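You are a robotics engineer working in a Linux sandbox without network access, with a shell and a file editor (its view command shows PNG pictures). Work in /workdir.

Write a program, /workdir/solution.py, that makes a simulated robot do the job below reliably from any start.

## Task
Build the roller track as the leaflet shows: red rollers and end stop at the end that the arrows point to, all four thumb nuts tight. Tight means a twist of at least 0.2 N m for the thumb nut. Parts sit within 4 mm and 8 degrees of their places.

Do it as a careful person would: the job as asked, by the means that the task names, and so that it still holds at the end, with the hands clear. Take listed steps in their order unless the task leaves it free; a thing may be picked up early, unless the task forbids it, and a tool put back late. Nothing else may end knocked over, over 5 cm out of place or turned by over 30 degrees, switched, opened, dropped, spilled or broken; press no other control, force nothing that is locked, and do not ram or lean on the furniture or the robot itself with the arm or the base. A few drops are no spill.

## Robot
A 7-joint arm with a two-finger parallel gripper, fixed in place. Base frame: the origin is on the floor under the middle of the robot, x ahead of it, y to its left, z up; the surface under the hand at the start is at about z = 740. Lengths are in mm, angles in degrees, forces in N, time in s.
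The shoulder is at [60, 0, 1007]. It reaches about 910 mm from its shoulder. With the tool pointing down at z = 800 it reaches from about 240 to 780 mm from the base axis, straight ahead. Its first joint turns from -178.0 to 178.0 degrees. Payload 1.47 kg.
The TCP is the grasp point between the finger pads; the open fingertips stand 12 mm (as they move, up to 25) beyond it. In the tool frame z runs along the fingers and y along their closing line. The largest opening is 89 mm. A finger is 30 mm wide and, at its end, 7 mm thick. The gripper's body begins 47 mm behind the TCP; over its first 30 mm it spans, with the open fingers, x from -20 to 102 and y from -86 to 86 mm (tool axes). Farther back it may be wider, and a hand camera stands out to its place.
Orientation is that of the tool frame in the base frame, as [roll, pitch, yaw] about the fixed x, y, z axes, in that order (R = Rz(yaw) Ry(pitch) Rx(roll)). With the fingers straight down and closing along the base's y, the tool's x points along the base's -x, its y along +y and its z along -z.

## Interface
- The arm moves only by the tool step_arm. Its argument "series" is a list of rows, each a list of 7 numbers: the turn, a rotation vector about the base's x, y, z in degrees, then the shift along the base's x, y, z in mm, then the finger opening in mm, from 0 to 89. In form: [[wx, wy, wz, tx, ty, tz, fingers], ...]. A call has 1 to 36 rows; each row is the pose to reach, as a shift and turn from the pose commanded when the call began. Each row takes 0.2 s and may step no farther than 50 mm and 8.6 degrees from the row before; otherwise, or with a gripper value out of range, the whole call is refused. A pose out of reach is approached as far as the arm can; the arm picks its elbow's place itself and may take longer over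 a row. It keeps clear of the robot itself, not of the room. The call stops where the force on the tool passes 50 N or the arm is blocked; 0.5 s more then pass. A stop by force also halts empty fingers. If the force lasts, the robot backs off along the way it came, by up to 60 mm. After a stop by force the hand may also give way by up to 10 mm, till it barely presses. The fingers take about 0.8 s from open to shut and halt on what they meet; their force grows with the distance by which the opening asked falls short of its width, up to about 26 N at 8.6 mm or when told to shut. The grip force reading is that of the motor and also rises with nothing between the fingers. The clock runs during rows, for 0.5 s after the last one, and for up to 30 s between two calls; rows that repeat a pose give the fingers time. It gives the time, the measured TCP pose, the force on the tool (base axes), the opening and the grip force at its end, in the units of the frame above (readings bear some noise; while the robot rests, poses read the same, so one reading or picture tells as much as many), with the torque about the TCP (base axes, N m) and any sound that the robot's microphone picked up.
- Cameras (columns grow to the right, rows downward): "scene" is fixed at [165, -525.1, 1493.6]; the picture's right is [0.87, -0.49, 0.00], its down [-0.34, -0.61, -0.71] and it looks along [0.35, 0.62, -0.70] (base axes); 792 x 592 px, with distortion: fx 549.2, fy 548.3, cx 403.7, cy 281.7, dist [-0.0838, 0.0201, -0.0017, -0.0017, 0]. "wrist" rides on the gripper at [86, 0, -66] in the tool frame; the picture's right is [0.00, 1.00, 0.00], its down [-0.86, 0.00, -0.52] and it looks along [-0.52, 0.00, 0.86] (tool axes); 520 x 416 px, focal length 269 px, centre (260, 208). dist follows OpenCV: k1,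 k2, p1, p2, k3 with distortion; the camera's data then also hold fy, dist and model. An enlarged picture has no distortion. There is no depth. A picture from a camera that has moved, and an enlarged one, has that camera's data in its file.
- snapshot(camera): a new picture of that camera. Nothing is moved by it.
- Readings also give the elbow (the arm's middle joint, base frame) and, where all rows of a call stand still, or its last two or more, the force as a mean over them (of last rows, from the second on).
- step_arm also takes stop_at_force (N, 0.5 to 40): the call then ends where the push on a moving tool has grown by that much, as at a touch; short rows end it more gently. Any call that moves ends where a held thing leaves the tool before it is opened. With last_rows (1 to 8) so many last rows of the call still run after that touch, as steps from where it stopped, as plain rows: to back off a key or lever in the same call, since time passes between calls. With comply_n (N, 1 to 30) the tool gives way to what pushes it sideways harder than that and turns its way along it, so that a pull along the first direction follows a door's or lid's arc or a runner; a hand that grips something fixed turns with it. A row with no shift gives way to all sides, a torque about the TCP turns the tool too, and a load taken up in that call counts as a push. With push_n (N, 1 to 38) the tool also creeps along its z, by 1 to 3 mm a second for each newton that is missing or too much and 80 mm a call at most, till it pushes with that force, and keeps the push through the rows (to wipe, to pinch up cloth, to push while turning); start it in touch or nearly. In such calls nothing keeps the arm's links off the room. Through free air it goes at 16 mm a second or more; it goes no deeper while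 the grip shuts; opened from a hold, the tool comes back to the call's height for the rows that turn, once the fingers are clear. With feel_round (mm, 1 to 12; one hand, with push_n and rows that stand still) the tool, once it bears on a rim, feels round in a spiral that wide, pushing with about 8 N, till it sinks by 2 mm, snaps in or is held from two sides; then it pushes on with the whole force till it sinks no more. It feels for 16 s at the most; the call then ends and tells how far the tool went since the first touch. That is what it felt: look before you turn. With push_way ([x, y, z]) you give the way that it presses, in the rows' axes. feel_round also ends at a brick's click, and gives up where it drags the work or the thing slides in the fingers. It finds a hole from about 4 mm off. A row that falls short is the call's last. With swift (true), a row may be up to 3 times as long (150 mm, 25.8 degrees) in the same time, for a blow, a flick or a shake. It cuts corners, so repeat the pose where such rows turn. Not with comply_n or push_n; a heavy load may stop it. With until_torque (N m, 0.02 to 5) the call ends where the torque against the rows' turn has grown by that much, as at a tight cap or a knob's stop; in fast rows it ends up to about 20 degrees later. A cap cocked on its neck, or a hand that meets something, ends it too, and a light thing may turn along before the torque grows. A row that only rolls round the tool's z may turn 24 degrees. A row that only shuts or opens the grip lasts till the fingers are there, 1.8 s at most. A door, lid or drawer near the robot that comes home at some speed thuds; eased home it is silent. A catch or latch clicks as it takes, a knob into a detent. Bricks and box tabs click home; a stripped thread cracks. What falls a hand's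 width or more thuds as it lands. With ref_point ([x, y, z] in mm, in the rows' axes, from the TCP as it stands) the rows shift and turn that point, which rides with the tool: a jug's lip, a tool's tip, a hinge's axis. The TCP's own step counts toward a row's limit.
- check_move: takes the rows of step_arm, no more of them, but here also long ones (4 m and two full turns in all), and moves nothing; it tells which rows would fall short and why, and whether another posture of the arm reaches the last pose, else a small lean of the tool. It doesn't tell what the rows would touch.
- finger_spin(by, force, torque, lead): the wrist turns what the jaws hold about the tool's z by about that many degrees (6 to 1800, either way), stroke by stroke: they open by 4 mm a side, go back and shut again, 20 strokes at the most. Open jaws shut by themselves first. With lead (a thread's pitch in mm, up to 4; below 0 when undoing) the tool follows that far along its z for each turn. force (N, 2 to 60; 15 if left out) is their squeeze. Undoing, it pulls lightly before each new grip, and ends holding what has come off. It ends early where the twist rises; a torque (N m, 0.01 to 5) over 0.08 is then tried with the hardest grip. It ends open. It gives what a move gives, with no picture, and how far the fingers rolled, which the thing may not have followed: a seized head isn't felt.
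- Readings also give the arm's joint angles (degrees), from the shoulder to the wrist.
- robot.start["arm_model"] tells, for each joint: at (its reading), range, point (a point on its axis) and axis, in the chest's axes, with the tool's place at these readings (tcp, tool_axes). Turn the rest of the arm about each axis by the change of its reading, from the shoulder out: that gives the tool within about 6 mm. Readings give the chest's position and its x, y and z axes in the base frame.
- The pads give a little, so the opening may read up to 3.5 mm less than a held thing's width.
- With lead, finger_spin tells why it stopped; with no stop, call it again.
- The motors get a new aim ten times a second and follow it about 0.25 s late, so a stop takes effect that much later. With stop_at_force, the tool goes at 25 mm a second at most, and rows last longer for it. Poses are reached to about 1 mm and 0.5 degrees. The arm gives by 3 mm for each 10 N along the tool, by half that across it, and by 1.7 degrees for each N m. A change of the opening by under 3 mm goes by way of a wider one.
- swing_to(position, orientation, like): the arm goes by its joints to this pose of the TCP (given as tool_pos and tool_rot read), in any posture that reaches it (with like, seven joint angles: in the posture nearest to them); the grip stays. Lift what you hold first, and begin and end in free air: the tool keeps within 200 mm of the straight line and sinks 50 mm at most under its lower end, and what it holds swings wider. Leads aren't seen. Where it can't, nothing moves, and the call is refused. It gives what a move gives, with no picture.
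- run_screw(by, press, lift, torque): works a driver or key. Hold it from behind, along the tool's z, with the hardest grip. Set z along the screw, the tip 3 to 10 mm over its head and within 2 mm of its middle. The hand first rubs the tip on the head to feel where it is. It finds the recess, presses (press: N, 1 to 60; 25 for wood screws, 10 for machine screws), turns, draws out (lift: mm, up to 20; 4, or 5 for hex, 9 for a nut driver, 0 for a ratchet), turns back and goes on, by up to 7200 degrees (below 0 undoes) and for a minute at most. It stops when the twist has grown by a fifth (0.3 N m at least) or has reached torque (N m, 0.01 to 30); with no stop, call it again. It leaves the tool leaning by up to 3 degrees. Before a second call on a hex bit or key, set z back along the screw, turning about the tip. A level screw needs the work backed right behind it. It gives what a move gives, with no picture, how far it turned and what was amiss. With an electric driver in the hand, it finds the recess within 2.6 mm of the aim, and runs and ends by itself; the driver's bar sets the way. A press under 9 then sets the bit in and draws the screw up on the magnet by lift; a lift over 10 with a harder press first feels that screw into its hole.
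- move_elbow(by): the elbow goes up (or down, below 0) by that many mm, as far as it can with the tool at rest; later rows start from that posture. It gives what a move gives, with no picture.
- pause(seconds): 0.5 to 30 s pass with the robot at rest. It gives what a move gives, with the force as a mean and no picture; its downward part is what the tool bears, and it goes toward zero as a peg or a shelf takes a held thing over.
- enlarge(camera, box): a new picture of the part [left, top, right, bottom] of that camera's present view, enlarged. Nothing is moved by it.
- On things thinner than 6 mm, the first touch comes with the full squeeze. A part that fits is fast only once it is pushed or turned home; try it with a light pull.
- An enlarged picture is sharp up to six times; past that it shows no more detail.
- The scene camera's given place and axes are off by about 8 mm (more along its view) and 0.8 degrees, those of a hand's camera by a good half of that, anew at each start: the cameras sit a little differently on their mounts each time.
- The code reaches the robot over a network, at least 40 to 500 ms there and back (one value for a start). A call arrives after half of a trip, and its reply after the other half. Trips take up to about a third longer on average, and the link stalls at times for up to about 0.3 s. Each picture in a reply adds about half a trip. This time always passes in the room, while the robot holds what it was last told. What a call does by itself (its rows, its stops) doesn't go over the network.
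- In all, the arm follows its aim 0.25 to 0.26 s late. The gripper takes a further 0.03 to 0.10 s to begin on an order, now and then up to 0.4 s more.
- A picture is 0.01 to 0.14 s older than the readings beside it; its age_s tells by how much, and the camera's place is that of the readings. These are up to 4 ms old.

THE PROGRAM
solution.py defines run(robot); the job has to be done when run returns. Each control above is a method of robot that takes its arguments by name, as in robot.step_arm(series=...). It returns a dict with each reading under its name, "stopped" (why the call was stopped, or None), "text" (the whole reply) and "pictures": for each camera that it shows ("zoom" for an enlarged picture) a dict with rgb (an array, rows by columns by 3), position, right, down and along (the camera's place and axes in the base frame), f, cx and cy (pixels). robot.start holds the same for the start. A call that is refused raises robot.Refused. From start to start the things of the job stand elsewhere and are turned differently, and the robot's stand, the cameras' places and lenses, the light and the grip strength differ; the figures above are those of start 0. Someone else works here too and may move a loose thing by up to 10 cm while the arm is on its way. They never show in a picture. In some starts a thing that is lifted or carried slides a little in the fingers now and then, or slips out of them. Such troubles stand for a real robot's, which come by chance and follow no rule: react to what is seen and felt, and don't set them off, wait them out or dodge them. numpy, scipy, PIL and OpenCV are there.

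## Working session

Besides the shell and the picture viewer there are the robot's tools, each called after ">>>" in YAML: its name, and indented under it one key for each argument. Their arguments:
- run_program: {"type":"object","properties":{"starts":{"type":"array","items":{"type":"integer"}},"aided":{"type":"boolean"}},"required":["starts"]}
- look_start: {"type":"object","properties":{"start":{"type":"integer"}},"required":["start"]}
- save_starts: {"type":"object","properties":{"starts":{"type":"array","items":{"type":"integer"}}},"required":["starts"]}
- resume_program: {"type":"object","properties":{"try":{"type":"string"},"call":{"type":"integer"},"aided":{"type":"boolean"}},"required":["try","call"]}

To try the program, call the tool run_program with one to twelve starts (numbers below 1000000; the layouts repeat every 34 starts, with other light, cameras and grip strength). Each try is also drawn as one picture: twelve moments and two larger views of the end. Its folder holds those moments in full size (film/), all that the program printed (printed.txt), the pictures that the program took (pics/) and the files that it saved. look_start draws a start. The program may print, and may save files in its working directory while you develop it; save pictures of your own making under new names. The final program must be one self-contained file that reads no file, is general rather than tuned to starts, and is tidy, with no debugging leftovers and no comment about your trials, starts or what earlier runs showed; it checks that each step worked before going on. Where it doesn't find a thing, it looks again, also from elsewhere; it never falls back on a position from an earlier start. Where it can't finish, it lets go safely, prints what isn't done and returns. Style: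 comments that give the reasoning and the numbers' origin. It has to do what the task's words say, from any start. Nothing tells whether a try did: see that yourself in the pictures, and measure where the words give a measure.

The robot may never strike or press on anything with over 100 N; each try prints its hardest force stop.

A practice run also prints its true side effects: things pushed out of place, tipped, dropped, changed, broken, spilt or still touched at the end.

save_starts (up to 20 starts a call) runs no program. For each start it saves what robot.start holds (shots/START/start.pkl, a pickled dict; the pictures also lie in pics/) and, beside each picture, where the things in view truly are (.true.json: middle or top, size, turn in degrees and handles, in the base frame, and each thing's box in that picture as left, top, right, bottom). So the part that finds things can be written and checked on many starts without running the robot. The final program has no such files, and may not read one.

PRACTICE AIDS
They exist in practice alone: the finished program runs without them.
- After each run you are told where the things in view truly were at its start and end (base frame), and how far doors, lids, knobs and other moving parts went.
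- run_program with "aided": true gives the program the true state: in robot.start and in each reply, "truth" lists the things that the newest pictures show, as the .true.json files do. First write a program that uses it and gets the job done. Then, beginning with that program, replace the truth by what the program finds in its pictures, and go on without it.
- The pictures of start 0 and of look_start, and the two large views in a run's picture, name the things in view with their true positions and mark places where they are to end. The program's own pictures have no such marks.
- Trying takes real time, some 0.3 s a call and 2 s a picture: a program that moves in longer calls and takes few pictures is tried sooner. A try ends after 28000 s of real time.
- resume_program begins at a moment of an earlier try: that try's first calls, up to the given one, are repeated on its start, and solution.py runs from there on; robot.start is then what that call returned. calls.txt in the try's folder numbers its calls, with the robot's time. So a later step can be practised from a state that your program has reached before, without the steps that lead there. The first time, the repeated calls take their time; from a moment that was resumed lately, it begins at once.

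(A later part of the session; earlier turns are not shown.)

```bash
cd /workdir && ls -la . src dev runs && cat src/p1_geom.py src/p2_shapes.py
```

```text
.:
total 40
drwxr-xr-x  8 agent agent 4096 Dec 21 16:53 .
drwxr-xr-x 22 root  root  4096 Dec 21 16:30 ..
drwxr-xr-x  3 agent agent 4096 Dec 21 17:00 dev
drwxr-xr-x  2 agent agent 4096 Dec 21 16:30 pics
drwxr-xr-x 11 agent agent 4096 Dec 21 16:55 runs
drwxr-xr-x 22 agent agent 4096 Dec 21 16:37 shots
-rw-r--r--  1 agent agent 1006 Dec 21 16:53 solution.py
drwxr-xr-x  3 agent agent 4096 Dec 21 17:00 src
drwxr-xr-x  3 agent agent 4096 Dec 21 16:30 start0

dev:
total 64
drwxr-xr-x 3 agent agent  4096 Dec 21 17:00 .
drwxr-xr-x 8 agent agent  4096 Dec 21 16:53 ..
drwxr-xr-x 2 agent agent  4096 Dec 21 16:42 __pycache__
-rw-r--r-- 1 agent agent  2242 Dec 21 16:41 basic.py
-rw-r--r-- 1 agent agent   151 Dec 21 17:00 build.py
-rw-r--r-- 1 agent agent 29852 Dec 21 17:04 core.py
-rw-r--r-- 1 agent agent  5988 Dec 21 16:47 dimfit.py
-rw-r--r-- 1 agent agent   610 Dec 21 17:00 vis.py

runs:
total 44
drwxr-xr-x 11 agent agent 4096 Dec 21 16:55 .
drwxr-xr-x  8 agent agent 4096 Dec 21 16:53 ..
drwxr-xr-x  4 agent agent 4096 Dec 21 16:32 001_start0
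drwxr-xr-x  4 agent agent 4096 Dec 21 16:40 003_start0
drwxr-xr-x  4 agent agent 4096 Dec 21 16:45 004_start0
drwxr-xr-x  4 agent agent 4096 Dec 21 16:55 005_start1
drwxr-xr-x  4 agent agent 4096 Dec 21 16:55 005_start12
drwxr-xr-x  4 agent agent 4096 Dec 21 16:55 005_start18
drwxr-xr-x  4 agent agent 4096 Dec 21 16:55 005_start3
drwxr-xr-x  4 agent agent 4096 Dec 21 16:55 005_start6
drwxr-xr-x  4 agent agent 4096 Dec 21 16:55 005_start9

src:
total 44
drwxr-xr-x 3 agent agent  4096 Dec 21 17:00 .
drwxr-xr-x 8 agent agent  4096 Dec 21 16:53 ..
drwxr-xr-x 2 agent agent  4096 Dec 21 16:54 __pycache__
-rw-r--r-- 1 agent agent  3696 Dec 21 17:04 p1_geom.py
-rw-r--r-- 1 agent agent 10188 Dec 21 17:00 p2_shapes.py
-rw-r--r-- 1 agent agent 15964 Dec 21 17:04 p3_vision.py
import cv2
import numpy as np
from scipy.optimize import least_squares
from scipy.spatial.transform import Rotation


def frame(at=(0, 0, 0), turn=(0, 0, 0)):
    """A 4 x 4 pose from a place and a rotation vector in degrees."""
    pose = np.eye(4)
    pose[:3, :3] = Rotation.from_rotvec(np.array(turn, float), degrees=True).as_matrix()
    pose[:3, 3] = at
    return pose


def flat(x, y, z, yaw=0.0):
    return frame((x, y, z), (0, 0, yaw))


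def inv(pose):
    return np.linalg.inv(pose)


def apply(pose, points):
    return np.asarray(points, float) @ pose[:3, :3].T + pose[:3, 3]


def turn_of(pose):
    return Rotation.from_matrix(pose[:3, :3]).as_rotvec(degrees=True)


def yaw_of(pose):
    return np.degrees(np.arctan2(pose[1, 0], pose[0, 0]))


def raised(pose, by):
    return flat(0, 0, by) @ pose


def gap(a, b):
    """Distance (mm) and angle (degrees) between two poses."""
    return np.linalg.norm(a[:3, 3] - b[:3, 3]), np.linalg.norm(turn_of(inv(a) @ b))


DOWN = frame(turn=(180, 0, 0))
MOUNT = frame((86.3, 0, -66.35), (0, -31.15, 0)) @ frame(turn=(0, 0, 90))


class Kinematics:
    def __init__(self, start):
        model = start["arm_model"]
        chest = np.eye(4)
        chest[:3, :3] = np.array(start["chest axes"]).T
        chest[:3, 3] = start["chest position"]
        self.at = np.array(model["at"])
        self.range = np.array(model["range"])
        self.points = apply(chest, model["point"])
        axes = np.array(model["axis"]) @ chest[:3, :3].T
        self.axes = axes / np.linalg.norm(axes, axis=1)[:, None]
        self.tool = np.eye(4)
        self.tool[:3, :3] = Rotation.from_matrix(chest[:3, :3] @ np.array(model["tool_axes"]).T).as_matrix()
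        self.tool[:3, 3] = apply(chest, model["tcp"])
        self.shoulder = self.points[1]

    def forward(self, joints):
        turns = Rotation.from_rotvec(self.axes * (joints - self.at)[:, None], degrees=True).as_matrix()
        R, t = np.eye(3), np.zeros(3)
        axes, points = np.empty((7, 3)), np.empty((7, 3))
        for i, (turn, point) in enumerate(zip(turns, self.points)):
            axes[i], points[i] = R @ self.axes[i], R @ point + t
            R = R @ turn
            t = points[i] - R @ point
        pose = np.eye(4)
        pose[:3, :3], pose[:3, 3] = R @ self.tool[:3, :3], R @ self.tool[:3, 3] + t
        return pose, axes, points

    def posture(self, pose, stretch=42.0):
        x, y = pose[:2, 3] - self.shoulder[:2]
        bearing = np.degrees(np.arctan2(y, x))
        joints = np.array([bearing, 15, 0, 95, 0, 70, (bearing - yaw_of(pose) + 180) % 360 - 180])
        used = [0, 1, 3, 4, 5, 6]
        for _ in range(40):
            now, axes, points = self.forward(joints)
            error = np.r_[pose[:3, 3] - now[:3, 3], 200 * np.radians(turn_of(pose @ inv(now)))]
            if np.abs(error).max() < 0.2:
                joints[6] = (joints[6] + 180) % 360 - 180
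                inside = (joints > self.range[:, 0] + 12) & (joints < self.range[:, 1] - 12)
                return joints if inside.all() and joints[3] >= stretch else None
            J = np.c_[np.cross(axes, now[:3, 3] - points), 200 * axes].T[:, used]
            step = np.degrees(np.linalg.solve(J.T @ J + 25 * np.eye(6), J.T @ error))
            joints[used] += step * min(1, 25 / np.abs(step).max())
            if joints[3] < stretch - 14:
                return None
        return None


def aimed(point, yaw, distance, slant):
    """Tool pose whose camera looks at a point, slant degrees off the vertical."""
    camera = flat(*point, yaw) @ frame(turn=(0, slant - 31.15, 0)) @ DOWN @ frame(turn=turn_of(MOUNT)) @ frame((0, 0, -distance))
    return camera @ inv(MOUNT)
class Shape:
    """A part as the camera and the planner need it, in the part's own frame.

    Edge samples (point, tangent, tube radius) are fitted to pictures. Blocks and rods hide
    edges and are obstacles. Core points lie inside the part and must show its colour.
    """

    def __init__(self, name, colour):
        self.name, self.colour = name, colour
        self.edges = np.zeros((0, 7))
        self.blocks, self.rods = [], []

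    def line(self, a, b, radius=0.0, spacing=4.0):
        a, b = np.array(a, float), np.array(b, float)
        length = np.linalg.norm(b - a)
        count = max(2, round(length / spacing))
        rows = [[*(a + (b - a) * (i + 1) / (count + 1)), *(b - a) / length, radius] for i in range(count)]
        self.edges = np.vstack([self.edges, rows])

    def outline(self, x0, x1, y0, y1, z, spacing=4.0):
        corners = [(x0, y0, z), (x1, y0, z), (x1, y1, z), (x0, y1, z)]
        for i in range(4):
            self.line(corners[i - 1], corners[i], spacing=spacing)

    def ring(self, centre, radius, axis=2, count=24):
        u, v = np.eye(3)[(axis + 1) % 3], np.eye(3)[(axis + 2) % 3]
        t = np.arange(count)[:, None] * 2 * np.pi / count
        points = np.array(centre) + radius * (np.cos(t) * u + np.sin(t) * v)
        self.edges = np.vstack([self.edges, np.c_[points, np.cos(t) * v - np.sin(t) * u, np.zeros(count)]])

    def rod(self, a, b, radius, spacing=3.0):
        self.rods.append((np.array(a, float), np.array(b, float), radius))
        for side in (-1, 1):
            self.line(a, b, side * radius, spacing)

    def block(self, low, high, top=True, bottom=True, uprights=True, spacing=4.0):
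        self.blocks.append((np.array(low, float), np.array(high, float)))
        for z, wanted in ((high[2], top), (low[2], bottom)):
            if wanted:
                self.outline(low[0], high[0], low[1], high[1], z, spacing)
        if uprights:
            for x in (low[0], high[0]):
                for y in (low[1], high[1]):
                    self.line((x, y, low[2]), (x, y, high[2]))

    def finish(self, core):
        self.core = np.array(core, float)
        boxes = list(self.blocks)
        for a, b, radius in self.rods:
            across = radius * (a == b)
            boxes.append((np.minimum(a, b) - across, np.maximum(a, b) + across))
        self.boxes = np.array(boxes)
        self.low, self.high = self.boxes[:, 0].min(0), self.boxes[:, 1].max(0)
        self.hull = box_edges(self.low, self.high, 8)
        return self

    def contour(self, eye):
        """The edge points; a rod's two side lines depend on where it is seen from."""
        points, tangents, radii = self.edges[:, :3], self.edges[:, 3:6], self.edges[:, 6:]
        side = np.cross(tangents, points - eye)
        return points + radii * side / (np.linalg.norm(side, axis=1, keepdims=True) + 1e-9)

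    def hides(self, points, eye, grow):
        """Which points lie behind this shape, grown by so many mm, as seen from the eye."""
        rays = eye - points
        hidden = np.zeros(len(points), bool)
        with np.errstate(all="ignore"):
            for low, high in self.blocks:
                a, b = (low - grow - points) / rays, (high + grow - points) / rays
                hidden |= np.minimum(a, b).max(1).clip(0) < np.maximum(a, b).min(1).clip(max=1)
            for a, b, radius in self.rods:
                length = np.linalg.norm(b - a)
                axis = (b - a) / length
                start, speed = (points - a) @ axis, rays @ axis
                q, d = points - a - start[:, None] * axis, rays - speed[:, None] * axis
                dd, qd = (d * d).sum(1), (q * d).sum(1)
                root = np.sqrt(qd * qd - dd * ((q * q).sum(1) - (radius + grow) ** 2))
                t0, t1 = (-grow - start) / speed, (length + grow - start) / speed
                enter = np.maximum((-qd - root) / dd, np.minimum(t0, t1))
                leave = np.minimum((-qd + root) / dd, np.maximum(t0, t1))
                hidden |= enter.clip(0) < leave.clip(max=1)
        return hidden

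    def distance(self, points):
        """Distance of each point from the shape, below zero inside it."""
        out = np.maximum(self.boxes[:, None, 0] - points, points - self.boxes[:, None, 1])
        return (np.linalg.norm(out.clip(0), axis=2) + out.max(2).clip(max=0)).min(0)


def grid(xs, ys, zs):
    return np.stack(np.meshgrid(xs, ys, zs, indexing="ij"), -1).reshape(-1, 3).astype(float)


def box_edges(low, high, spacing):
    """Points along the twelve edges of a box."""
    ends = [(a, b) for a, b in zip(low, high)]
    lines = [np.linspace(a, b, int((b - a) / spacing) + 2) for a, b in ends]
    return np.vstack([grid(*[lines[j] if j == i else ends[j] for j in range(3)]) for i in range(3)])


def disc(radius, z):
    t = np.radians(np.arange(0, 360, 20))
    return np.c_[radius * np.cos(t), radius * np.sin(t), np.full(len(t), z)]


STUD_X, STUD_Y, STUD_TOP = 68.0, 47.0, 65.0
PLATE_TOP, RAIL_TOP, BAR_TOP = 10.0, 40.0, 56.0
NOTCH_PITCH, AXLE_HEIGHT, PEG_X = 34.0, 31.0, 148.0


def make_base():
    shape = Shape("track base", "grey")
    shape.block((-169.2, -74.4, 0), (169.2, 74.4, PLATE_TOP), bottom=False, uprights=False, spacing=6)
    for y in (-65.5, 65.5):
        shape.line((-60, y - 3, PLATE_TOP), (-60, y + 3, PLATE_TOP))
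        for side in (-1, 1):
            shape.line((-60, y + 3 * side, PLATE_TOP), (30, y + 3 * side, PLATE_TOP))
            shape.line((30, y + 7.5 * side, PLATE_TOP), (60.7, y, PLATE_TOP))
            shape.line((30, y + 7.5 * side, PLATE_TOP), (30, y + 3 * side, PLATE_TOP))
            stud = (side * STUD_X, np.sign(y) * STUD_Y)
            shape.rod((*stud, PLATE_TOP), (*stud, STUD_TOP - 1), 4)
            shape.ring((*stud, STUD_TOP), 2.9, count=10)
    return shape.finish(grid(np.arange(-160, 161, 10), np.arange(-55, 56, 11), [PLATE_TOP]))


def make_rail():
    shape = Shape("notched rail", "black")
    shape.block((-159.8, -8.9, 0), (159.8, 8.9, 18), top=False, uprights=False, spacing=6)
    cuts = [-159.8] + [(i - 3.5) * NOTCH_PITCH + side * 5 for i in range(8) for side in (-1, 1)] + [159.8]
    for x0, x1 in zip(cuts[::2], cuts[1::2]):
        shape.block((x0, -8.9, 0), (x1, 8.9, 29.8), bottom=False, uprights=False)
    for side in (-1, 1):
        shape.ring((side * STUD_X, 0, 29.8), 4.8)
        for y in (-8.9, 8.9):
            shape.line((side * 159.8, y, 0), (side * 159.8, y, 30))
    return shape.finish(grid(np.arange(-155, 156, 5), [-4, 4], [14]))


def make_bar():
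    shape = Shape("guide bar", "blue")
    shape.block((-159.8, -8.75, 0), (159.8, 8.75, 15.9), spacing=5)
    for side in (-1, 1):
        shape.ring((side * STUD_X, 0, 15.9), 4.6)
        shape.rod((side * PEG_X, 0, 16), (side * PEG_X, 0, 26), 3.9, 2)
    return shape.finish(grid(np.arange(-155, 156, 5), [-4, 4], [8]))


def make_roller(name, colour):
    shape = Shape(name, colour)
    shape.rod((-35.5, 0, 0), (35.5, 0, 0), 11)
    for side in (-1, 1):
        shape.ring((side * 35.4, 0, 0), 10.3, axis=0)
        shape.rod((side * 36, 0, 0), (side * 50.7, 0, 0), 3)
        shape.ring((side * 50.7, 0, 0), 2.7, axis=0, count=12)
    return shape.finish(grid(np.arange(-30, 31, 5), [-5, 0, 5], [0]))


def make_nut():
    shape = Shape("thumb nut", "brass")
    shape.rod((0, 0, 6), (0, 0, 15.9), 12.7, 2)
    shape.rod((0, 0, 0), (0, 0, 6), 8)
    shape.ring((0, 0, 15.9), 12.7, count=36)
    shape.ring((0, 0, 6), 12.7, count=36)
    shape.ring((0, 0, 15.9), 4.2, count=36)
    return shape.finish(disc(8.5, 13))


def make_sensor():
    shape = Shape("tray sensor", "yellow")
    shape.rod((0, 0, 10.3), (0, 0, 29.4), 11.9, 2)
    shape.rod((0, 0, 0), (0, 0, 10), 7.8)
    shape.ring((0, 0, 29.2), 11.7, count=36)
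    shape.ring((0, 0, 10.5), 11.7, count=36)
    shape.ring((0, 0, 30), 2.7, count=16)
    return shape.finish(disc(7.5, 21))


def make_stop():
    shape = Shape("end stop", "orange")
    shape.block((-55.7, -9.8, 0), (55.7, 9.8, 19.7), spacing=3)
    shape.blocks.append((np.array([-28.0, -12, 3]), np.array([28.0, 12, 17])))
    return shape.finish(grid(np.arange(-50, 51, 5), [-5, 0, 5], [16]))


def make_bridge():
    shape = Shape("sensor bridge", "white")
    shape.block((-55.8, -13.8, 40), (55.8, 13.8, 49.7), bottom=False, spacing=3)
    shape.ring((0, 0, 49.7), 8.6, count=32)
    for side in (-1, 1):
        shape.line((-38, side * 13.8, 40), (38, side * 13.8, 40))
        x0, x1 = sorted((side * 38.2, side * 55.8))
        shape.block((x0, -13.8, 0), (x1, 13.8, 40), top=False)
    core = grid(np.arange(-50, 51, 5), [-8, 0, 8], [48])
    return shape.finish(core[np.abs(core[:, 0]) > 12])


def make_leaflet():
    """An A3 sheet that leans back by 30 degrees; x runs along its foot, y away from the reader."""
    shape = Shape("leaflet", "paper")
    lean = np.tan(np.radians(30))
    shape.line((-210, 0, 0), (210, 0, 0), spacing=6)
    for x in (-210, 210):
        shape.line((x, 0, 0), (x, 120 * lean, 120))
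    for z in range(0, 260, 20):
        shape.blocks.append((np.array([-210, z * lean + 3, z]), np.array([210, 190, z + 20.0])))
    return shape.finish([(x, z * lean, z) for x in range(-200, 201, 8) for z in (8, 14, 20, 26)])


BASE, RAIL, BAR, NUT = make_base(), make_rail(), make_bar(), make_nut()
PLAIN, BRAKE = make_roller("plain roller", "steel"), make_roller("red roller", "red")
SENSOR, STOP, BRIDGE, LEAFLET = make_sensor(), make_stop(), make_bridge(), make_leaflet()


def fingertip(opening):
    """How far the fingertips stand beyond the TCP; they swing on links."""
    return np.interp(opening, (0, 20, 30, 40, 60, 75, 89), (24.5, 25.2, 24.9, 24.0, 21.2, 17.5, 12.3))


def hand_boxes(opening):
    """Finger, its rib and its links, for each side, in the tool frame."""
    inner, tip = opening / 2, fingertip(opening)
    one = np.array([[(-15, inner, tip - 42), (15, inner + 7, tip)],
                    [(-10, inner + 7, tip - 42), (10, inner + 13, tip - 19)],
                    [(-18, inner - 1, tip - 60), (18, inner + 22, tip - 40)],
                    [(-20, inner - 3, -80), (20, inner + 45, tip - 60)]])
    return np.vstack([one, np.sort(one * (1, -1, 1), axis=1)])
```

```bash
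cd /workdir && cat src/p3_vision.py && cat dev/build.py dev/vis.py dev/basic.py
```

```text
# Colours as ranges of (brightness, log red/green, log green/blue), all relative to the table top,
# which takes out the light and the camera's cast.
COLOURS = {
    "grey": [((0.5, 1.3), (-0.2, 0.02), (-0.35, -0.11))],
    "black": [((0.0, 0.58), (-0.2, 0.02), (-0.35, -0.04))],
    "blue": [((0.2, 1.5), (-1.5, -0.28), (-1.2, -0.35))],
    "red": [((0.2, 1.3), (0.5, 2.0), (-0.2, 0.2))],
    "orange": [((0.35, 1.5), (0.3, 0.85), (0.22, 1.0))],
    "yellow": [((0.4, 1.7), (-0.05, 0.28), (0.4, 2.0))],
    "brass": [((0.25, 2.5), (-0.08, 0.35), (0.25, 2.0)), ((1.35, 2.5), (-0.12, 0.2), (-0.22, 0.25))],
    "white": [((1.05, 2.5), (-0.15, 0.03), (-0.3, -0.08))],
    "steel": [((0.62, 2.5), (-0.15, 0.1), (-0.3, -0.08))],
    "paper": [((1.0, 2.5), (-0.15, 0.03), (-0.3, -0.05))],
}


MOUNT_SPREAD = np.array([4, 4, 5, 0.5, 0.5, 0.5])


class View:
    """One picture of the hand camera, with the mount's error taken out."""

    def __init__(self, picture, opening, eyes):
        self.eyes = eyes
        self.rgb = cv2.GaussianBlur(picture["rgb"].astype(np.float32), (0, 0), 0.7)
        self.size = np.array(self.rgb.shape[1::-1])
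        self.f, self.centre = picture["f"], np.array([picture["cx"], picture["cy"]]) - 0.5
        self.given = np.eye(4)
        self.given[:3, :3] = Rotation.from_matrix(np.c_[picture["right"], picture["down"], picture["along"]]).as_matrix()
        self.given[:3, 3] = picture["position"]
        self.tool = self.given @ inv(MOUNT)
        self.opening = opening
        self.cache = {}

    @property
    def camera(self):
        return self.given @ self.eyes.mount_error

    def project(self, points):
        local = apply(inv(self.camera), points)
        return local[..., :2] / local[..., 2:].clip(1) * self.f + self.centre

    def sample(self, image, pixels, how=cv2.INTER_LINEAR):
        pixels = np.asarray(pixels, np.float32)
        rows = pixels.reshape(-1, pixels.shape[-2], 2)
        return cv2.remap(image, rows, None, how).reshape(pixels.shape[:-1] + image.shape[2:])

    def free(self):
        """1 where the picture shows the room, 0 at its border and on the fingers."""
        if "free" not in self.cache:
            mask = np.zeros(self.rgb.shape[:2], np.uint8)
            mask[4:-4, 4:-4] = 1
            margin = 1.0 if self.eyes.calibrated else 7.0
            for low, high in hand_boxes(self.opening):
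                corners = self.project(apply(self.tool, grid(*zip(low - margin, high + margin))))
                cv2.fillConvexPoly(mask, cv2.convexHull(corners.astype(np.int32)), 0)
            self.cache["free"] = mask
        return self.cache["free"]

    def shows(self, points, others=()):
        """Which of these points are in sight, given other (shape, pose) things in the way."""
        pixels = self.project(points)
        seen = self.sample(self.free(), pixels, cv2.INTER_NEAREST) > 0
        for shape, pose in others:
            corners = self.project(apply(pose, grid(*zip(shape.low - 1, shape.high + 1))))
            behind = seen & (pixels > corners.min(0)).all(1) & (pixels < corners.max(0)).all(1)
            if behind.any():
                back = inv(pose)
                seen[behind] = ~shape.hides(apply(back, points[behind]), apply(back, self.camera[:3, 3]), 1.0)
        return seen

    def coloured(self, colour):
        """+1 where the picture has this colour, -1 where not, 0 where nothing is seen."""
        if "tones" not in self.cache:
            ratio = (self.rgb + 8) / (self.eyes.table_colour + 8)
            logs = np.log(ratio)
            self.cache["tones"] = ratio.mean(2), logs[..., 0] - logs[..., 1], logs[..., 1] - logs[..., 2]
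        if colour not in self.cache:
            hit = np.any([np.all([(tone > low) & (tone < high) for tone, (low, high) in zip(self.cache["tones"], ranges)], 0)
                          for ranges in COLOURS[colour]], 0)
            self.cache[colour] = np.where(hit, 1, -1).astype(np.float32) * self.free()
        return self.cache[colour]

    def grain(self, blur):
        """Edge direction as a doubled angle, of length near 1 on any clear edge, dark or bright."""
        blur = max(0.6, round(blur * 2) / 2)
        if blur not in self.cache:
            smooth = cv2.GaussianBlur(self.rgb, (0, 0), blur)
            level = smooth.mean(2, keepdims=True) + 25
            gy, gx = (g / level for g in np.gradient(smooth, axis=(0, 1)))
            xx, yy, xy = (gx * gx).sum(2), (gy * gy).sum(2), (gx * gy).sum(2)
            faint = (0.07 / np.hypot(blur, 1)) ** 2
            self.cache[blur] = (np.dstack([xx - yy, 2 * xy]) / (xx + yy + faint)[..., None]).astype(np.float32)
        return self.cache[blur]

    def edge_offsets(self, pixels, normals, reach):
        """Distance along each normal to the clearest near edge, and whether there is one."""
        steps = np.arange(-int(reach) - 3, int(reach) + 4)
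        along = normals[:, ::-1] * (-1, 1)
        across = steps[None, :, None] * normals[:, None]
        profile = np.mean([self.sample(self.rgb, (pixels + side * along)[:, None] + across, cv2.INTER_CUBIC)
                           for side in (-1, 0, 1)], 0)
        slope = np.linalg.norm(profile[:, 2:] - profile[:, :-2], axis=2)
        contrast = (slope / (profile[:, 1:-1].mean(2) + 25))[:, 1:-1]
        peak = (slope[:, 1:-1] >= slope[:, 2:]) & (slope[:, 1:-1] > slope[:, :-2]) & (contrast > 0.05)
        score = peak * contrast.clip(max=0.5) ** 0.7 * np.exp(-0.5 * (steps[2:-2] / (0.6 * reach)) ** 2)
        rows, best = np.arange(len(pixels)), score.argmax(1)
        before, at, after = (slope[rows, best + i] for i in range(3))
        return steps[best + 2] + 0.5 * (before - after) / np.minimum(before - 2 * at + after, -1e-6), score[rows, best] > 0


class Trace:
    """The edges of one shape that one view can see."""

    def __init__(self, view, shape, pose, others=(), offset=np.eye(4)):
        self.view = view
        eye = apply(inv(pose @ offset), view.camera[:3, 3])
        points = shape.contour(eye)
        keep = view.shows(apply(pose @ offset, points), others)
        if shape is not LEAFLET:
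            keep &= ~shape.hides(points, eye, -0.3)
        self.points, self.tangents = apply(offset, points[keep]), shape.edges[keep, 3:6] @ offset[:3, :3].T

    def linear(self, pose):
        """Pixels, edge normals, pixels per mm, and how the pixels move with the part and the camera."""
        into = inv(self.view.camera) @ pose
        local = apply(into, self.points)
        depth = local[:, 2:].clip(1)
        scale = self.view.f / depth
        by_local = np.zeros((len(local), 2, 3))
        by_local[:, 0, 0] = by_local[:, 1, 1] = 1
        by_local[:, :, 2] = -local[:, :2] / depth
        by_local *= scale[..., None]
        by_shift = by_local @ into[:3, :3]
        by_part = np.concatenate([by_shift, np.radians(np.cross(self.points[:, None], by_shift))], 2)
        by_camera = -np.concatenate([by_local, np.radians(np.cross(local[:, None], by_local))], 2)
        tangents = np.einsum("nij,nj->ni", by_shift, self.tangents)
        normals = tangents[:, ::-1] * (-1, 1) / (np.linalg.norm(tangents, axis=1, keepdims=True) + 1e-9)
        return local[:, :2] * scale + self.view.centre, normals, np.median(scale), by_part, by_camera

    def agreement(self, pose, moves, blur_mm):
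        """Summed agreement of model and picture edges for each small move of the part."""
        pixels, normals, scale, by_part, _ = self.linear(pose)
        grain = self.view.sample(self.view.grain(blur_mm * scale), pixels + np.einsum("nij,mj->mni", by_part, moves))
        return grain[..., 0] @ (normals[:, 0] ** 2 - normals[:, 1] ** 2) + grain[..., 1] @ (2 * normals.prod(1))


def traces_of(views, shape, pose, others):
    """The traces of a shape, or of a rigid group given as a list of (shape, offset)."""
    group = shape if isinstance(shape, list) else [(shape, np.eye(4))]
    traces = []
    for i, (member, offset) in enumerate(group):
        rest = list(others) + [(other, pose @ place) for j, (other, place) in enumerate(group) if j != i]
        traces += [Trace(view, member, pose, rest, offset) for view in views]
    return [trace for trace in traces if len(trace.points) >= 8]


def moved(pose, move):
    return pose @ frame(move[:3], move[3:])


def search(views, shape, pose, spans, others=(), step=1.5):
    """The best pose on a grid of shifts (mm) and turns (degrees) about the part's own axes."""
    traces = traces_of(views, shape, pose, others)
    if not traces:
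        return pose
    turn_step = np.degrees(1.3 * step / max(np.abs(t.points).max() for t in traces))
    axes = [np.linspace(-span, span, 2 * int(np.ceil(span / size)) + 1)
            for span, size in zip(spans, [step] * 3 + [turn_step] * 3)]
    moves = np.stack(np.meshgrid(*axes), -1).reshape(-1, 6)
    score = np.concatenate([sum(t.agreement(pose, some, 0.5 * step) for t in traces)
                            for some in np.array_split(moves, len(moves) // 2000 + 1)])
    return moved(pose, moves[score.argmax()])


def refine(views, shape, pose, freedom, others=(), reaches=(2.5, 1.5, 1.0, 0.7), mount_freedom=0.0):
    """Robust least squares of model edges on picture edges.

    Freedom is how far each of the part's six moves may be expected to go; mount_freedom the same
    for the camera on its mount. Reaches are the distances in mm within which edges are sought.
    """
    spread = np.maximum(np.r_[freedom, np.broadcast_to(mount_freedom, 6)], 1e-4)
    total = np.zeros(12)
    eyes = views[0].eyes
    for reach in reaches:
        rows, gaps, widths = [], [], []
        for trace in traces_of(views, shape, pose, others):
            pixels, normals, scale, by_part, by_camera = trace.linear(pose)
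            width = max(reach * scale, 2.0)
            offsets, found = trace.view.edge_offsets(pixels, normals, width)
            # An edge is placed to about 0.4 pixels, and the model is true to about 0.2 mm.
            noise = np.hypot(0.4, 0.2 * scale)
            rows.append(np.einsum("ni,nij->nj", normals, np.concatenate([by_part, by_camera], 2))[found] / noise)
            gaps.append(offsets[found] / noise)
            widths.append(np.full(found.sum(), 0.4 * width / noise))
        if not rows:
            break
        rows, gaps, widths = np.vstack(rows), np.concatenate(gaps), np.concatenate(widths)
        step = np.zeros(12)
        for _ in range(5):
            # Neighbouring samples share their errors, so ten count as one.
            weights = 0.1 / (1 + ((gaps - rows @ step) / widths) ** 2) ** 2
            step = np.linalg.solve(rows.T @ (weights[:, None] * rows) + np.diag(spread ** -2.0),
                                   rows.T @ (weights * gaps) - total / spread ** 2)
        total += step
        pose = moved(pose, step[:6])
        if np.any(mount_freedom):
            eyes.mount_error = moved(eyes.mount_error, step[6:])
    return pose


def judge(views, shape, pose, others=()):
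    """How well edges and colour agree with the part being there (each up to 1), and the share in sight."""
    traces = traces_of(views, shape, pose, others)
    core = apply(pose, shape.core)
    seen = np.array([view.shows(core, others) for view in views])
    if not traces or not seen.any():
        return 0.0, 0.0, 0.0
    edges = sum(t.agreement(pose, np.zeros((1, 6)), 0.3)[0] for t in traces) / sum(len(t.points) for t in traces)
    colours = np.array([view.sample(view.coloured(shape.colour), view.project(core)) for view in views])
    return float(edges), float((colours[seen] > 0).mean()), float(seen.any(0).mean())


def blobs(views, shape, rest, centre, radius, most):
    """Poses, best first, at which the part's outline covers its colour and little else.

    Rest is the part's pose lying at the origin's x and y. The pictures are mapped onto the level of
    the part's middle, where its outline has its true size.
    """
    cell = 3.0
    core = apply(rest, shape.core)
    xs, ys = (np.arange(c - radius, c + radius, cell) for c in centre[:2])
    plane = grid(xs, ys, [core[:, 2].mean()]).reshape(len(xs), len(ys), 3)
    maps = np.array([view.sample(view.coloured(shape.colour), view.project(plane)) for view in views])
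    level = maps.sum(0) / np.maximum(np.abs(maps).sum(0), 1)
    corners = apply(rest, shape.hull if shape is not LEAFLET else grid([-210, 210], [0, 60], [0]))[:, :2]
    low, high = corners.min(0), corners.max(0)
    if shape in (PLAIN, BRAKE):
        low[0], high[0] = -36, 36
    half = int(np.linalg.norm(np.maximum(-low, high) + 14) / cell) + 1
    cells = grid(*[np.arange(-half, half + 1) * cell] * 2, [0])
    if shape is LEAFLET:
        yaws = np.arange(-126, -53, 3)
    elif shape in (NUT, SENSOR) and abs(rest[2, 2]) > 0.9:
        yaws = [0]
    else:
        yaws = np.arange(0, 180, 2.5 if high[0] > 100 else 6)
    scores = []
    for yaw in yaws:
        local = apply(flat(0, 0, 0, -yaw), cells)[:, :2]
        outside = np.maximum(low - local, local - high).max(1)
        if len(yaws) == 1:
            outside = np.linalg.norm(local, axis=1) - high[0]
        inner, outer = outside < -1.5, (outside > 5) & (outside < 14)
        if shape is LEAFLET:
            outer &= local[:, 1] < 15
        kernel = (inner / inner.sum() - outer / outer.sum()) / 2
        scores.append(cv2.filter2D(level, -1, kernel.reshape(2 * half + 1, -1), borderType=cv2.BORDER_CONSTANT))
    scores = np.array(scores)
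    best, which = scores.max(0), scores.argmax(0)
    poses = []
    while len(poses) < most and best.max() > 0.25:
        i, j = np.unravel_index(best.argmax(), best.shape)
        spot = flat(xs[i], ys[j], 0, yaws[which[i, j]])
        poses.append(spot @ rest)
        near = np.abs(apply(inv(spot), plane)[..., :2])
        best[(near < (0.8 * (high - low)).clip(20)).all(2)] = 0
    return poses


class Eyes:
    def __init__(self):
        self.mount_error = np.eye(4)
        self.calibrated = False
        self.table_colour = None

    def learn_table_colour(self, views, table):
        """The table is the commonest colour on the work surface in front of the robot."""
        points = grid(np.arange(400, 760, 6), np.arange(-450, 450, 6), [table])
        colours = np.vstack([view.sample(view.rgb, view.project(points))[view.shows(points)] for view in views])
        tones = -np.diff(np.log(colours + 8), axis=1)
        counts, a, b = np.histogram2d(*tones.T, bins=np.arange(-1, 1, 0.02))
        i, j = np.unravel_index(cv2.GaussianBlur(counts, (0, 0), 1).argmax(), counts.shape)
        self.table_colour = np.median(colours[np.linalg.norm(tones - (a[i] + 0.01, b[j] + 0.01), axis=1) < 0.04], 0)

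    def calibrate(self, views, base):
        """Finds the camera's error on its mount, and the base's pose, from views of the base.

        The error shifts the base by up to 15 mm in a picture, more than lies between neighbouring
        edges. So each view is first fitted alone, and these fits give the start for the joint one.
        """
        marks = grid([-120, 0, 120], [-60, 60], [PLATE_TOP])
        seen = []
        for view in views:
            alone = search([view], BASE, base, (18, 18, 12, 0, 0, 2), step=3)
            alone = refine([view], BASE, alone, (5, 5, 5, 1, 1, 1), reaches=(4, 3, 2, 1.5))
            seen.append(view.project(apply(alone, marks)))

        def misfit(x):
            self.mount_error = frame(x[4:7], x[7:])
            points = apply(base @ flat(*x[:4]), marks)
            gaps = [(view.project(points) - pixels).ravel() * 250 / view.f for view, pixels in zip(views, seen)]
            return np.r_[np.concatenate(gaps), x[2] / 3, x[4:] / MOUNT_SPREAD]

        x = least_squares(misfit, np.zeros(10), loss="soft_l1").x
        self.mount_error = frame(x[4:7], x[7:])
        base = refine(views, BASE, base @ flat(*x[:4]), (5, 5, 1, 0, 0, 1), reaches=(2.5, 2, 1.5, 1, 0.7, 0.7),
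                      mount_freedom=MOUNT_SPREAD)
        return base
import glob
src='\n\n'.join(open(f).read().rstrip()+'\n' for f in sorted(glob.glob('/workdir/src/p*.py')))
open('/workdir/dev/core.py','w').write(src)
import cv2,numpy as np
from core import *
def overlay(view,things,k=1):
    im=cv2.resize(view.rgb.clip(0,255).astype('u1'),None,fx=k,fy=k,interpolation=cv2.INTER_CUBIC)
    for sh,pose in things:
        t=Trace(view,sh,pose)
        if len(t.points):
            for q in view.project(apply(pose,t.points)): cv2.circle(im,tuple(np.int32(((q+.5)*k-.5)*8)),5,(255,0,255),-1,cv2.LINE_AA,3)
    return im
def sheet(ims,name='/tmp/z.png',cols=3):
    ims=list(ims)
    while len(ims)%cols: ims.append(ims[0]*0)
    cv2.imwrite(name,np.vstack([np.hstack(ims[i:i+cols]) for i in range(0,len(ims),cols)])[...,::-1])
import numpy as np, pickle, time
from scipy.spatial.transform import Rotation as Ro
def rot(yaw,roll=0,pitch=0):
    return Ro.from_euler('xyz',[180+roll,pitch,yaw],degrees=True).as_matrix()
class A:
    def __init__(s,robot):
        s.r=robot; s.st=robot.start; s.g=89; s.n=0; s.log=[]
    @property
    def p(s): return np.array(s.st['tool_pos'])
    @property
    def R(s): return Ro.from_euler('xyz',s.st['tool_rot'],degrees=True).as_matrix()
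    def show(s,tag=''):
        r=s.st
        print(tag,r['t'],r['tool_pos'],r['tool_rot'],'F',r['force'],r.get('mean force'),'M',r['moment'],'g',r['grip_width'],r['grasp_force'],r['joint angles'],r['stopped'],[l for l in r['text'].split('\n') if l.split(':')[0] not in ('t','tool_pos','tool_rot','force','mean force','moment','grip_width','grasp_force','joint angles','elbow','chest position','chest axes',"joints allow a turn about the tool's z of")])
    def go(s,p=None,R=None,g=None,step=45,hold=0,**k):
        p=s.p if p is None else np.array(p,float)
        w=np.zeros(3) if R is None else Ro.from_matrix(R@s.R.T).as_rotvec(degrees=True)
        if g is not None: s.g=g
        d=p-s.p
        n=int(max(1,np.ceil(np.linalg.norm(d)/step),np.ceil(np.linalg.norm(w)/8.4)))
        rows=[[*(w*i/n),*(d*i/n),s.g] for i in range(1,n+1)]
        rows+= [rows[-1]]*hold
        s.st=s.r.step_arm(series=[[float(v) for v in r] for r in rows],**k); s.show('go'); return s.st
    def swing(s,p,yaw):
        j1=np.degrees(np.arctan2(p[1],p[0]-60))
        s.st=s.r.swing_to(position=list(map(float,p)),orientation=[180,0,yaw],like=[j1,10,0,100,0,80,j1-yaw]); s.show('swing')
    def pic(s,box=None,cam='wrist',tag=''):
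        r=s.r.snapshot(camera=cam) if box is None else s.r.enlarge(camera=cam,box=[float(b) for b in box])
        p=dict(list(r['pictures'].values())[0]); p['tool_pos']=s.st['tool_pos']; p['tool_rot']=s.st['tool_rot']; p['grip']=s.st['grip_width']; p['tag']=tag
        s.log.append(p); return p
    def aim(s,pt,yaw,dist,tilt=0):
        R=rot(yaw)@Ro.from_euler('y',tilt,degrees=True).as_matrix()
        al=R@np.array([-0.5172,0,0.8559]); c=np.array(pt)-al*dist
        s.go(c-R@np.array([86.5,0,-66.4]),R,hold=1)
    def save(s): pickle.dump(s.log,open('log.pkl','wb'))
```

View /workdir/start0/pics/000_scene.png

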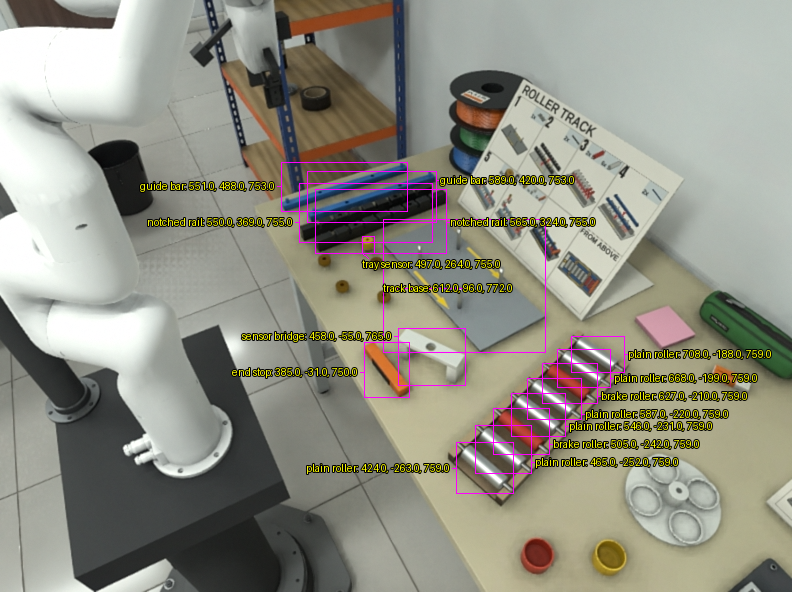

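```bash
cd /workdir && cat /tmp/t6.py /tmp/t7.py; ls shots/0 shots/0/pics; python3 - <<'E'
import json,glob
d=json.load(open(glob.glob('/workdir/shots/0/pics/*scene*.true.json')[0]))
print(json.dumps(d)[:1500])
E
ls runs/001_start0/pics runs/003_start0/pics runs/004_start0/pics | head -80
```

```text
import sys; sys.path[:0]=['/workdir/dev']
from vis import *
import pickle,time
np.set_printoptions(precision=2,suppress=True,linewidth=200)
names={'red roller':'brake roller'}
ims=[]
for s in map(int,sys.argv[1:]):
    L=pickle.load(open(f'/workdir/runs/005_start{s}/log.pkl','rb'));T=L.pop();E=Eyes()
    V=[View(p,p['grip'],E) for p in L];S=V[:3];E.learn_table_colour(S,740);t0=time.time()
    c=blobs(S,BASE,flat(0,0,740),(560,0),500,2);P=c[0]
    P=search(S,BASE,P,(15,15,0,0,0,3),step=3)
    a=[search(S,BASE,Q,(6,6,0,0,0,1),step=2) for Q in(P,P@flat(0,0,0,180))];j=[judge(S,BASE,Q) for Q in a];P=a[int(j[1][0]>j[0][0])]
    P=refine(S,BASE,P,(9,9,0,0,0,3),reaches=(8,5,3))
    P=refine(V[3:],BASE,P,(9,9,3,.0,.0,3),reaches=(9,9,6,6,4,2.5,1.5,1,.7,.7),mount_freedom=(5,5,5,.6,.6,.6));E.calibrated=True
    for v in V:v.cache.clear()
    print(s,E.table_colour,np.array(j).ravel(),P[:3,3],yaw_of(P),'he',E.mount_error[:3,3],turn_of(E.mount_error),np.array(judge(V[3:],BASE,P)),round(time.time()-t0,1))
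    found=[(BASE,P)]
    for sh,n,z in((LEAFLET,2,0),(RAIL,4,0),(BAR,4,0),(BRAKE,4,19),(PLAIN,9,19),(STOP,3,0),(BRIDGE,3,0),(SENSOR,7,0),(NUT,8,0)):
        t0=time.time();o=[]
        for Q in blobs(S,sh,flat(0,0,740+z),(600,0),620,n):
            Q=search(S,sh,Q,(15 if sh.high[0]>100 else 9,12 if sh is LEAFLET else 7,0,0,0,0 if sh in(NUT,SENSOR) else 2 if sh.high[0]>100 else 6),step=2)
            Q=refine(S,sh,Q,(5,5,0,0,0,0 if sh in(NUT,SENSOR) else 3));j=judge(S,sh,Q)
            d=min([np.linalg.norm(Q[:2,3]-t['centre'][:2]) for t in T if t['name']==names.get(sh.name,sh.name)]+[99])
            o.append('%.0f:%.2f/%.2f'%(d,*j[:2]))
            if j[0]>.3 and j[1]>.6: found.append((sh,Q))
        print('  ',sh.name[:8],round(time.time()-t0,1),' '.join(o))
    ims+=[overlay(v,found) for v in S]
sheet(ims[:9])
import sys; sys.path[:0]=['/workdir/dev']
from vis import *
import pickle,time
np.set_printoptions(precision=2,suppress=True,linewidth=200)
for s in map(int,sys.argv[1:]):
    L=pickle.load(open(f'/workdir/runs/005_start{s}/log.pkl','rb'));T=L.pop()
    b=[t for t in T if t['name']=='track base'][0]
    for sel in (slice(3,None),slice(3,None,2),slice(4,None,2)):
        E=Eyes();V=[View(p,p['grip'],E) for p in L];E.learn_table_colour(V[:3],740);t0=time.time()
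        P=E.calibrate(V[sel],flat(b['centre'][0]+4,b['centre'][1]-4,740,b['yaw']+.5))
        print(s,P[:3,3]-b['centre']+(0,0,32),round(yaw_of(P),2),'he',E.mount_error[:3,3],turn_of(E.mount_error),'tip',apply(MOUNT@inv(MOUNT@E.mount_error),[0,0,20]),np.array([judge([v],BASE,P)[0] for v in V[3:]]),round(time.time()-t0,1))
shots/0:
pics
start.pkl

shots/0/pics:
000_scene.json
000_scene.png
000_scene.true.json
000_wrist.json
000_wrist.png
000_wrist.true.json
{"time_s": 0.0, "things": [{"name": "track base", "centre": [612.0, 96.0, 772.0], "size": [340.0, 150.0, 65.0], "yaw": -87.0, "tilt": 0, "foot_top_z": [740.0, 805.0], "box": [383, 219, 545, 352]}, {"name": "notched rail", "centre": [565.0, 324.0, 755.0], "size": [320.0, 18.0, 30.0], "yaw": 2.0, "tilt": 0, "foot_top_z": [740.0, 770.0], "box": [315, 189, 446, 253]}, {"name": "guide bar", "centre": [589.0, 420.0, 753.0], "size": [320.0, 18.0, 27.0], "yaw": -1.0, "tilt": 0, "foot_top_z": [740.0, 767.0], "box": [307, 171, 436, 222]}, {"name": "notched rail", "centre": [550.0, 369.0, 755.0], "size": [320.0, 18.0, 30.0], "yaw": 0.0, "tilt": 0, "foot_top_z": [740.0, 770.0], "box": [299, 183, 432, 242]}, {"name": "guide bar", "centre": [551.0, 488.0, 753.0], "size": [320.0, 18.0, 27.0], "yaw": -1.0, "tilt": 0, "foot_top_z": [740.0, 767.0], "box": [281, 162, 407, 211]}, {"name": "plain roller", "centre": [424.0, -263.0, 759.0], "size": [22.0, 22.0, 102.0], "yaw": 15.0, "tilt": 90, "foot_top_z": [748.0, 770.0], "box": [456, 442, 513, 493]}, {"name": "plain roller", "centre": [465.0, -252.0, 759.0], "size": [22.0, 22.0, 102.0], "yaw": 15.0, "tilt": 90, "foot_top_z": [748.0, 770.0], "box": [475, 425, 531, 473]}, {"name": "plain roller", "centre": [546.0, -231.0, 759.0], "size": [22.0, 22.0, 102.0], "yaw": 15.0, "tilt": 90, "foot_top_z":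 [748.0, 770.0], "box": [511, 393, 565, 436]}, {"name": "plain roller", "centre": [587.0, -220.0, 759.0], "size": [22.0, 22.0, 102.0], "yaw": 15.0, "tilt":
runs/001_start0/pics:
000_scene.json
000_scene.png
000_wrist.json
000_wrist.png
001_zoom.json
001_zoom.png
002_zoom.json
002_zoom.png
003_zoom.json
003_zoom.png
004_zoom.json
004_zoom.png
005_zoom.json
005_zoom.png
006_zoom.json
006_zoom.png
007_zoom.json
007_zoom.png
008_zoom.json
008_zoom.png
009_zoom.json
009_zoom.png

runs/003_start0/pics:
000_scene.json
000_scene.png
000_wrist.json
000_wrist.png
004_wrist.json
004_wrist.png
005_zoom.json
005_zoom.png
006_zoom.json
006_zoom.png
007_zoom.json
007_zoom.png

runs/004_start0/pics:
000_scene.json
000_scene.png
000_wrist.json
000_wrist.png
002_wrist.json
002_wrist.png
004_wrist.json
004_wrist.png
005_zoom.json
005_zoom.png
008_wrist.json
008_wrist.png
009_zoom.json
009_zoom.png
011_wrist.json
011_wrist.png
012_zoom.json
012_zoom.png
014_wrist.json
014_wrist.png
015_zoom.json
015_zoom.png
018_wrist.json
018_wrist.png
019_zoom.json
019_zoom.png
021_wrist.json
021_wrist.png
022_zoom.json
022_zoom.png
025_wrist.json
025_wrist.png
026_zoom.json
026_zoom.png
028_wrist.json
028_wrist.png
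029_zoom.json
029_zoom.png
031_wrist.json
031_wrist.png
032_zoom.json
```

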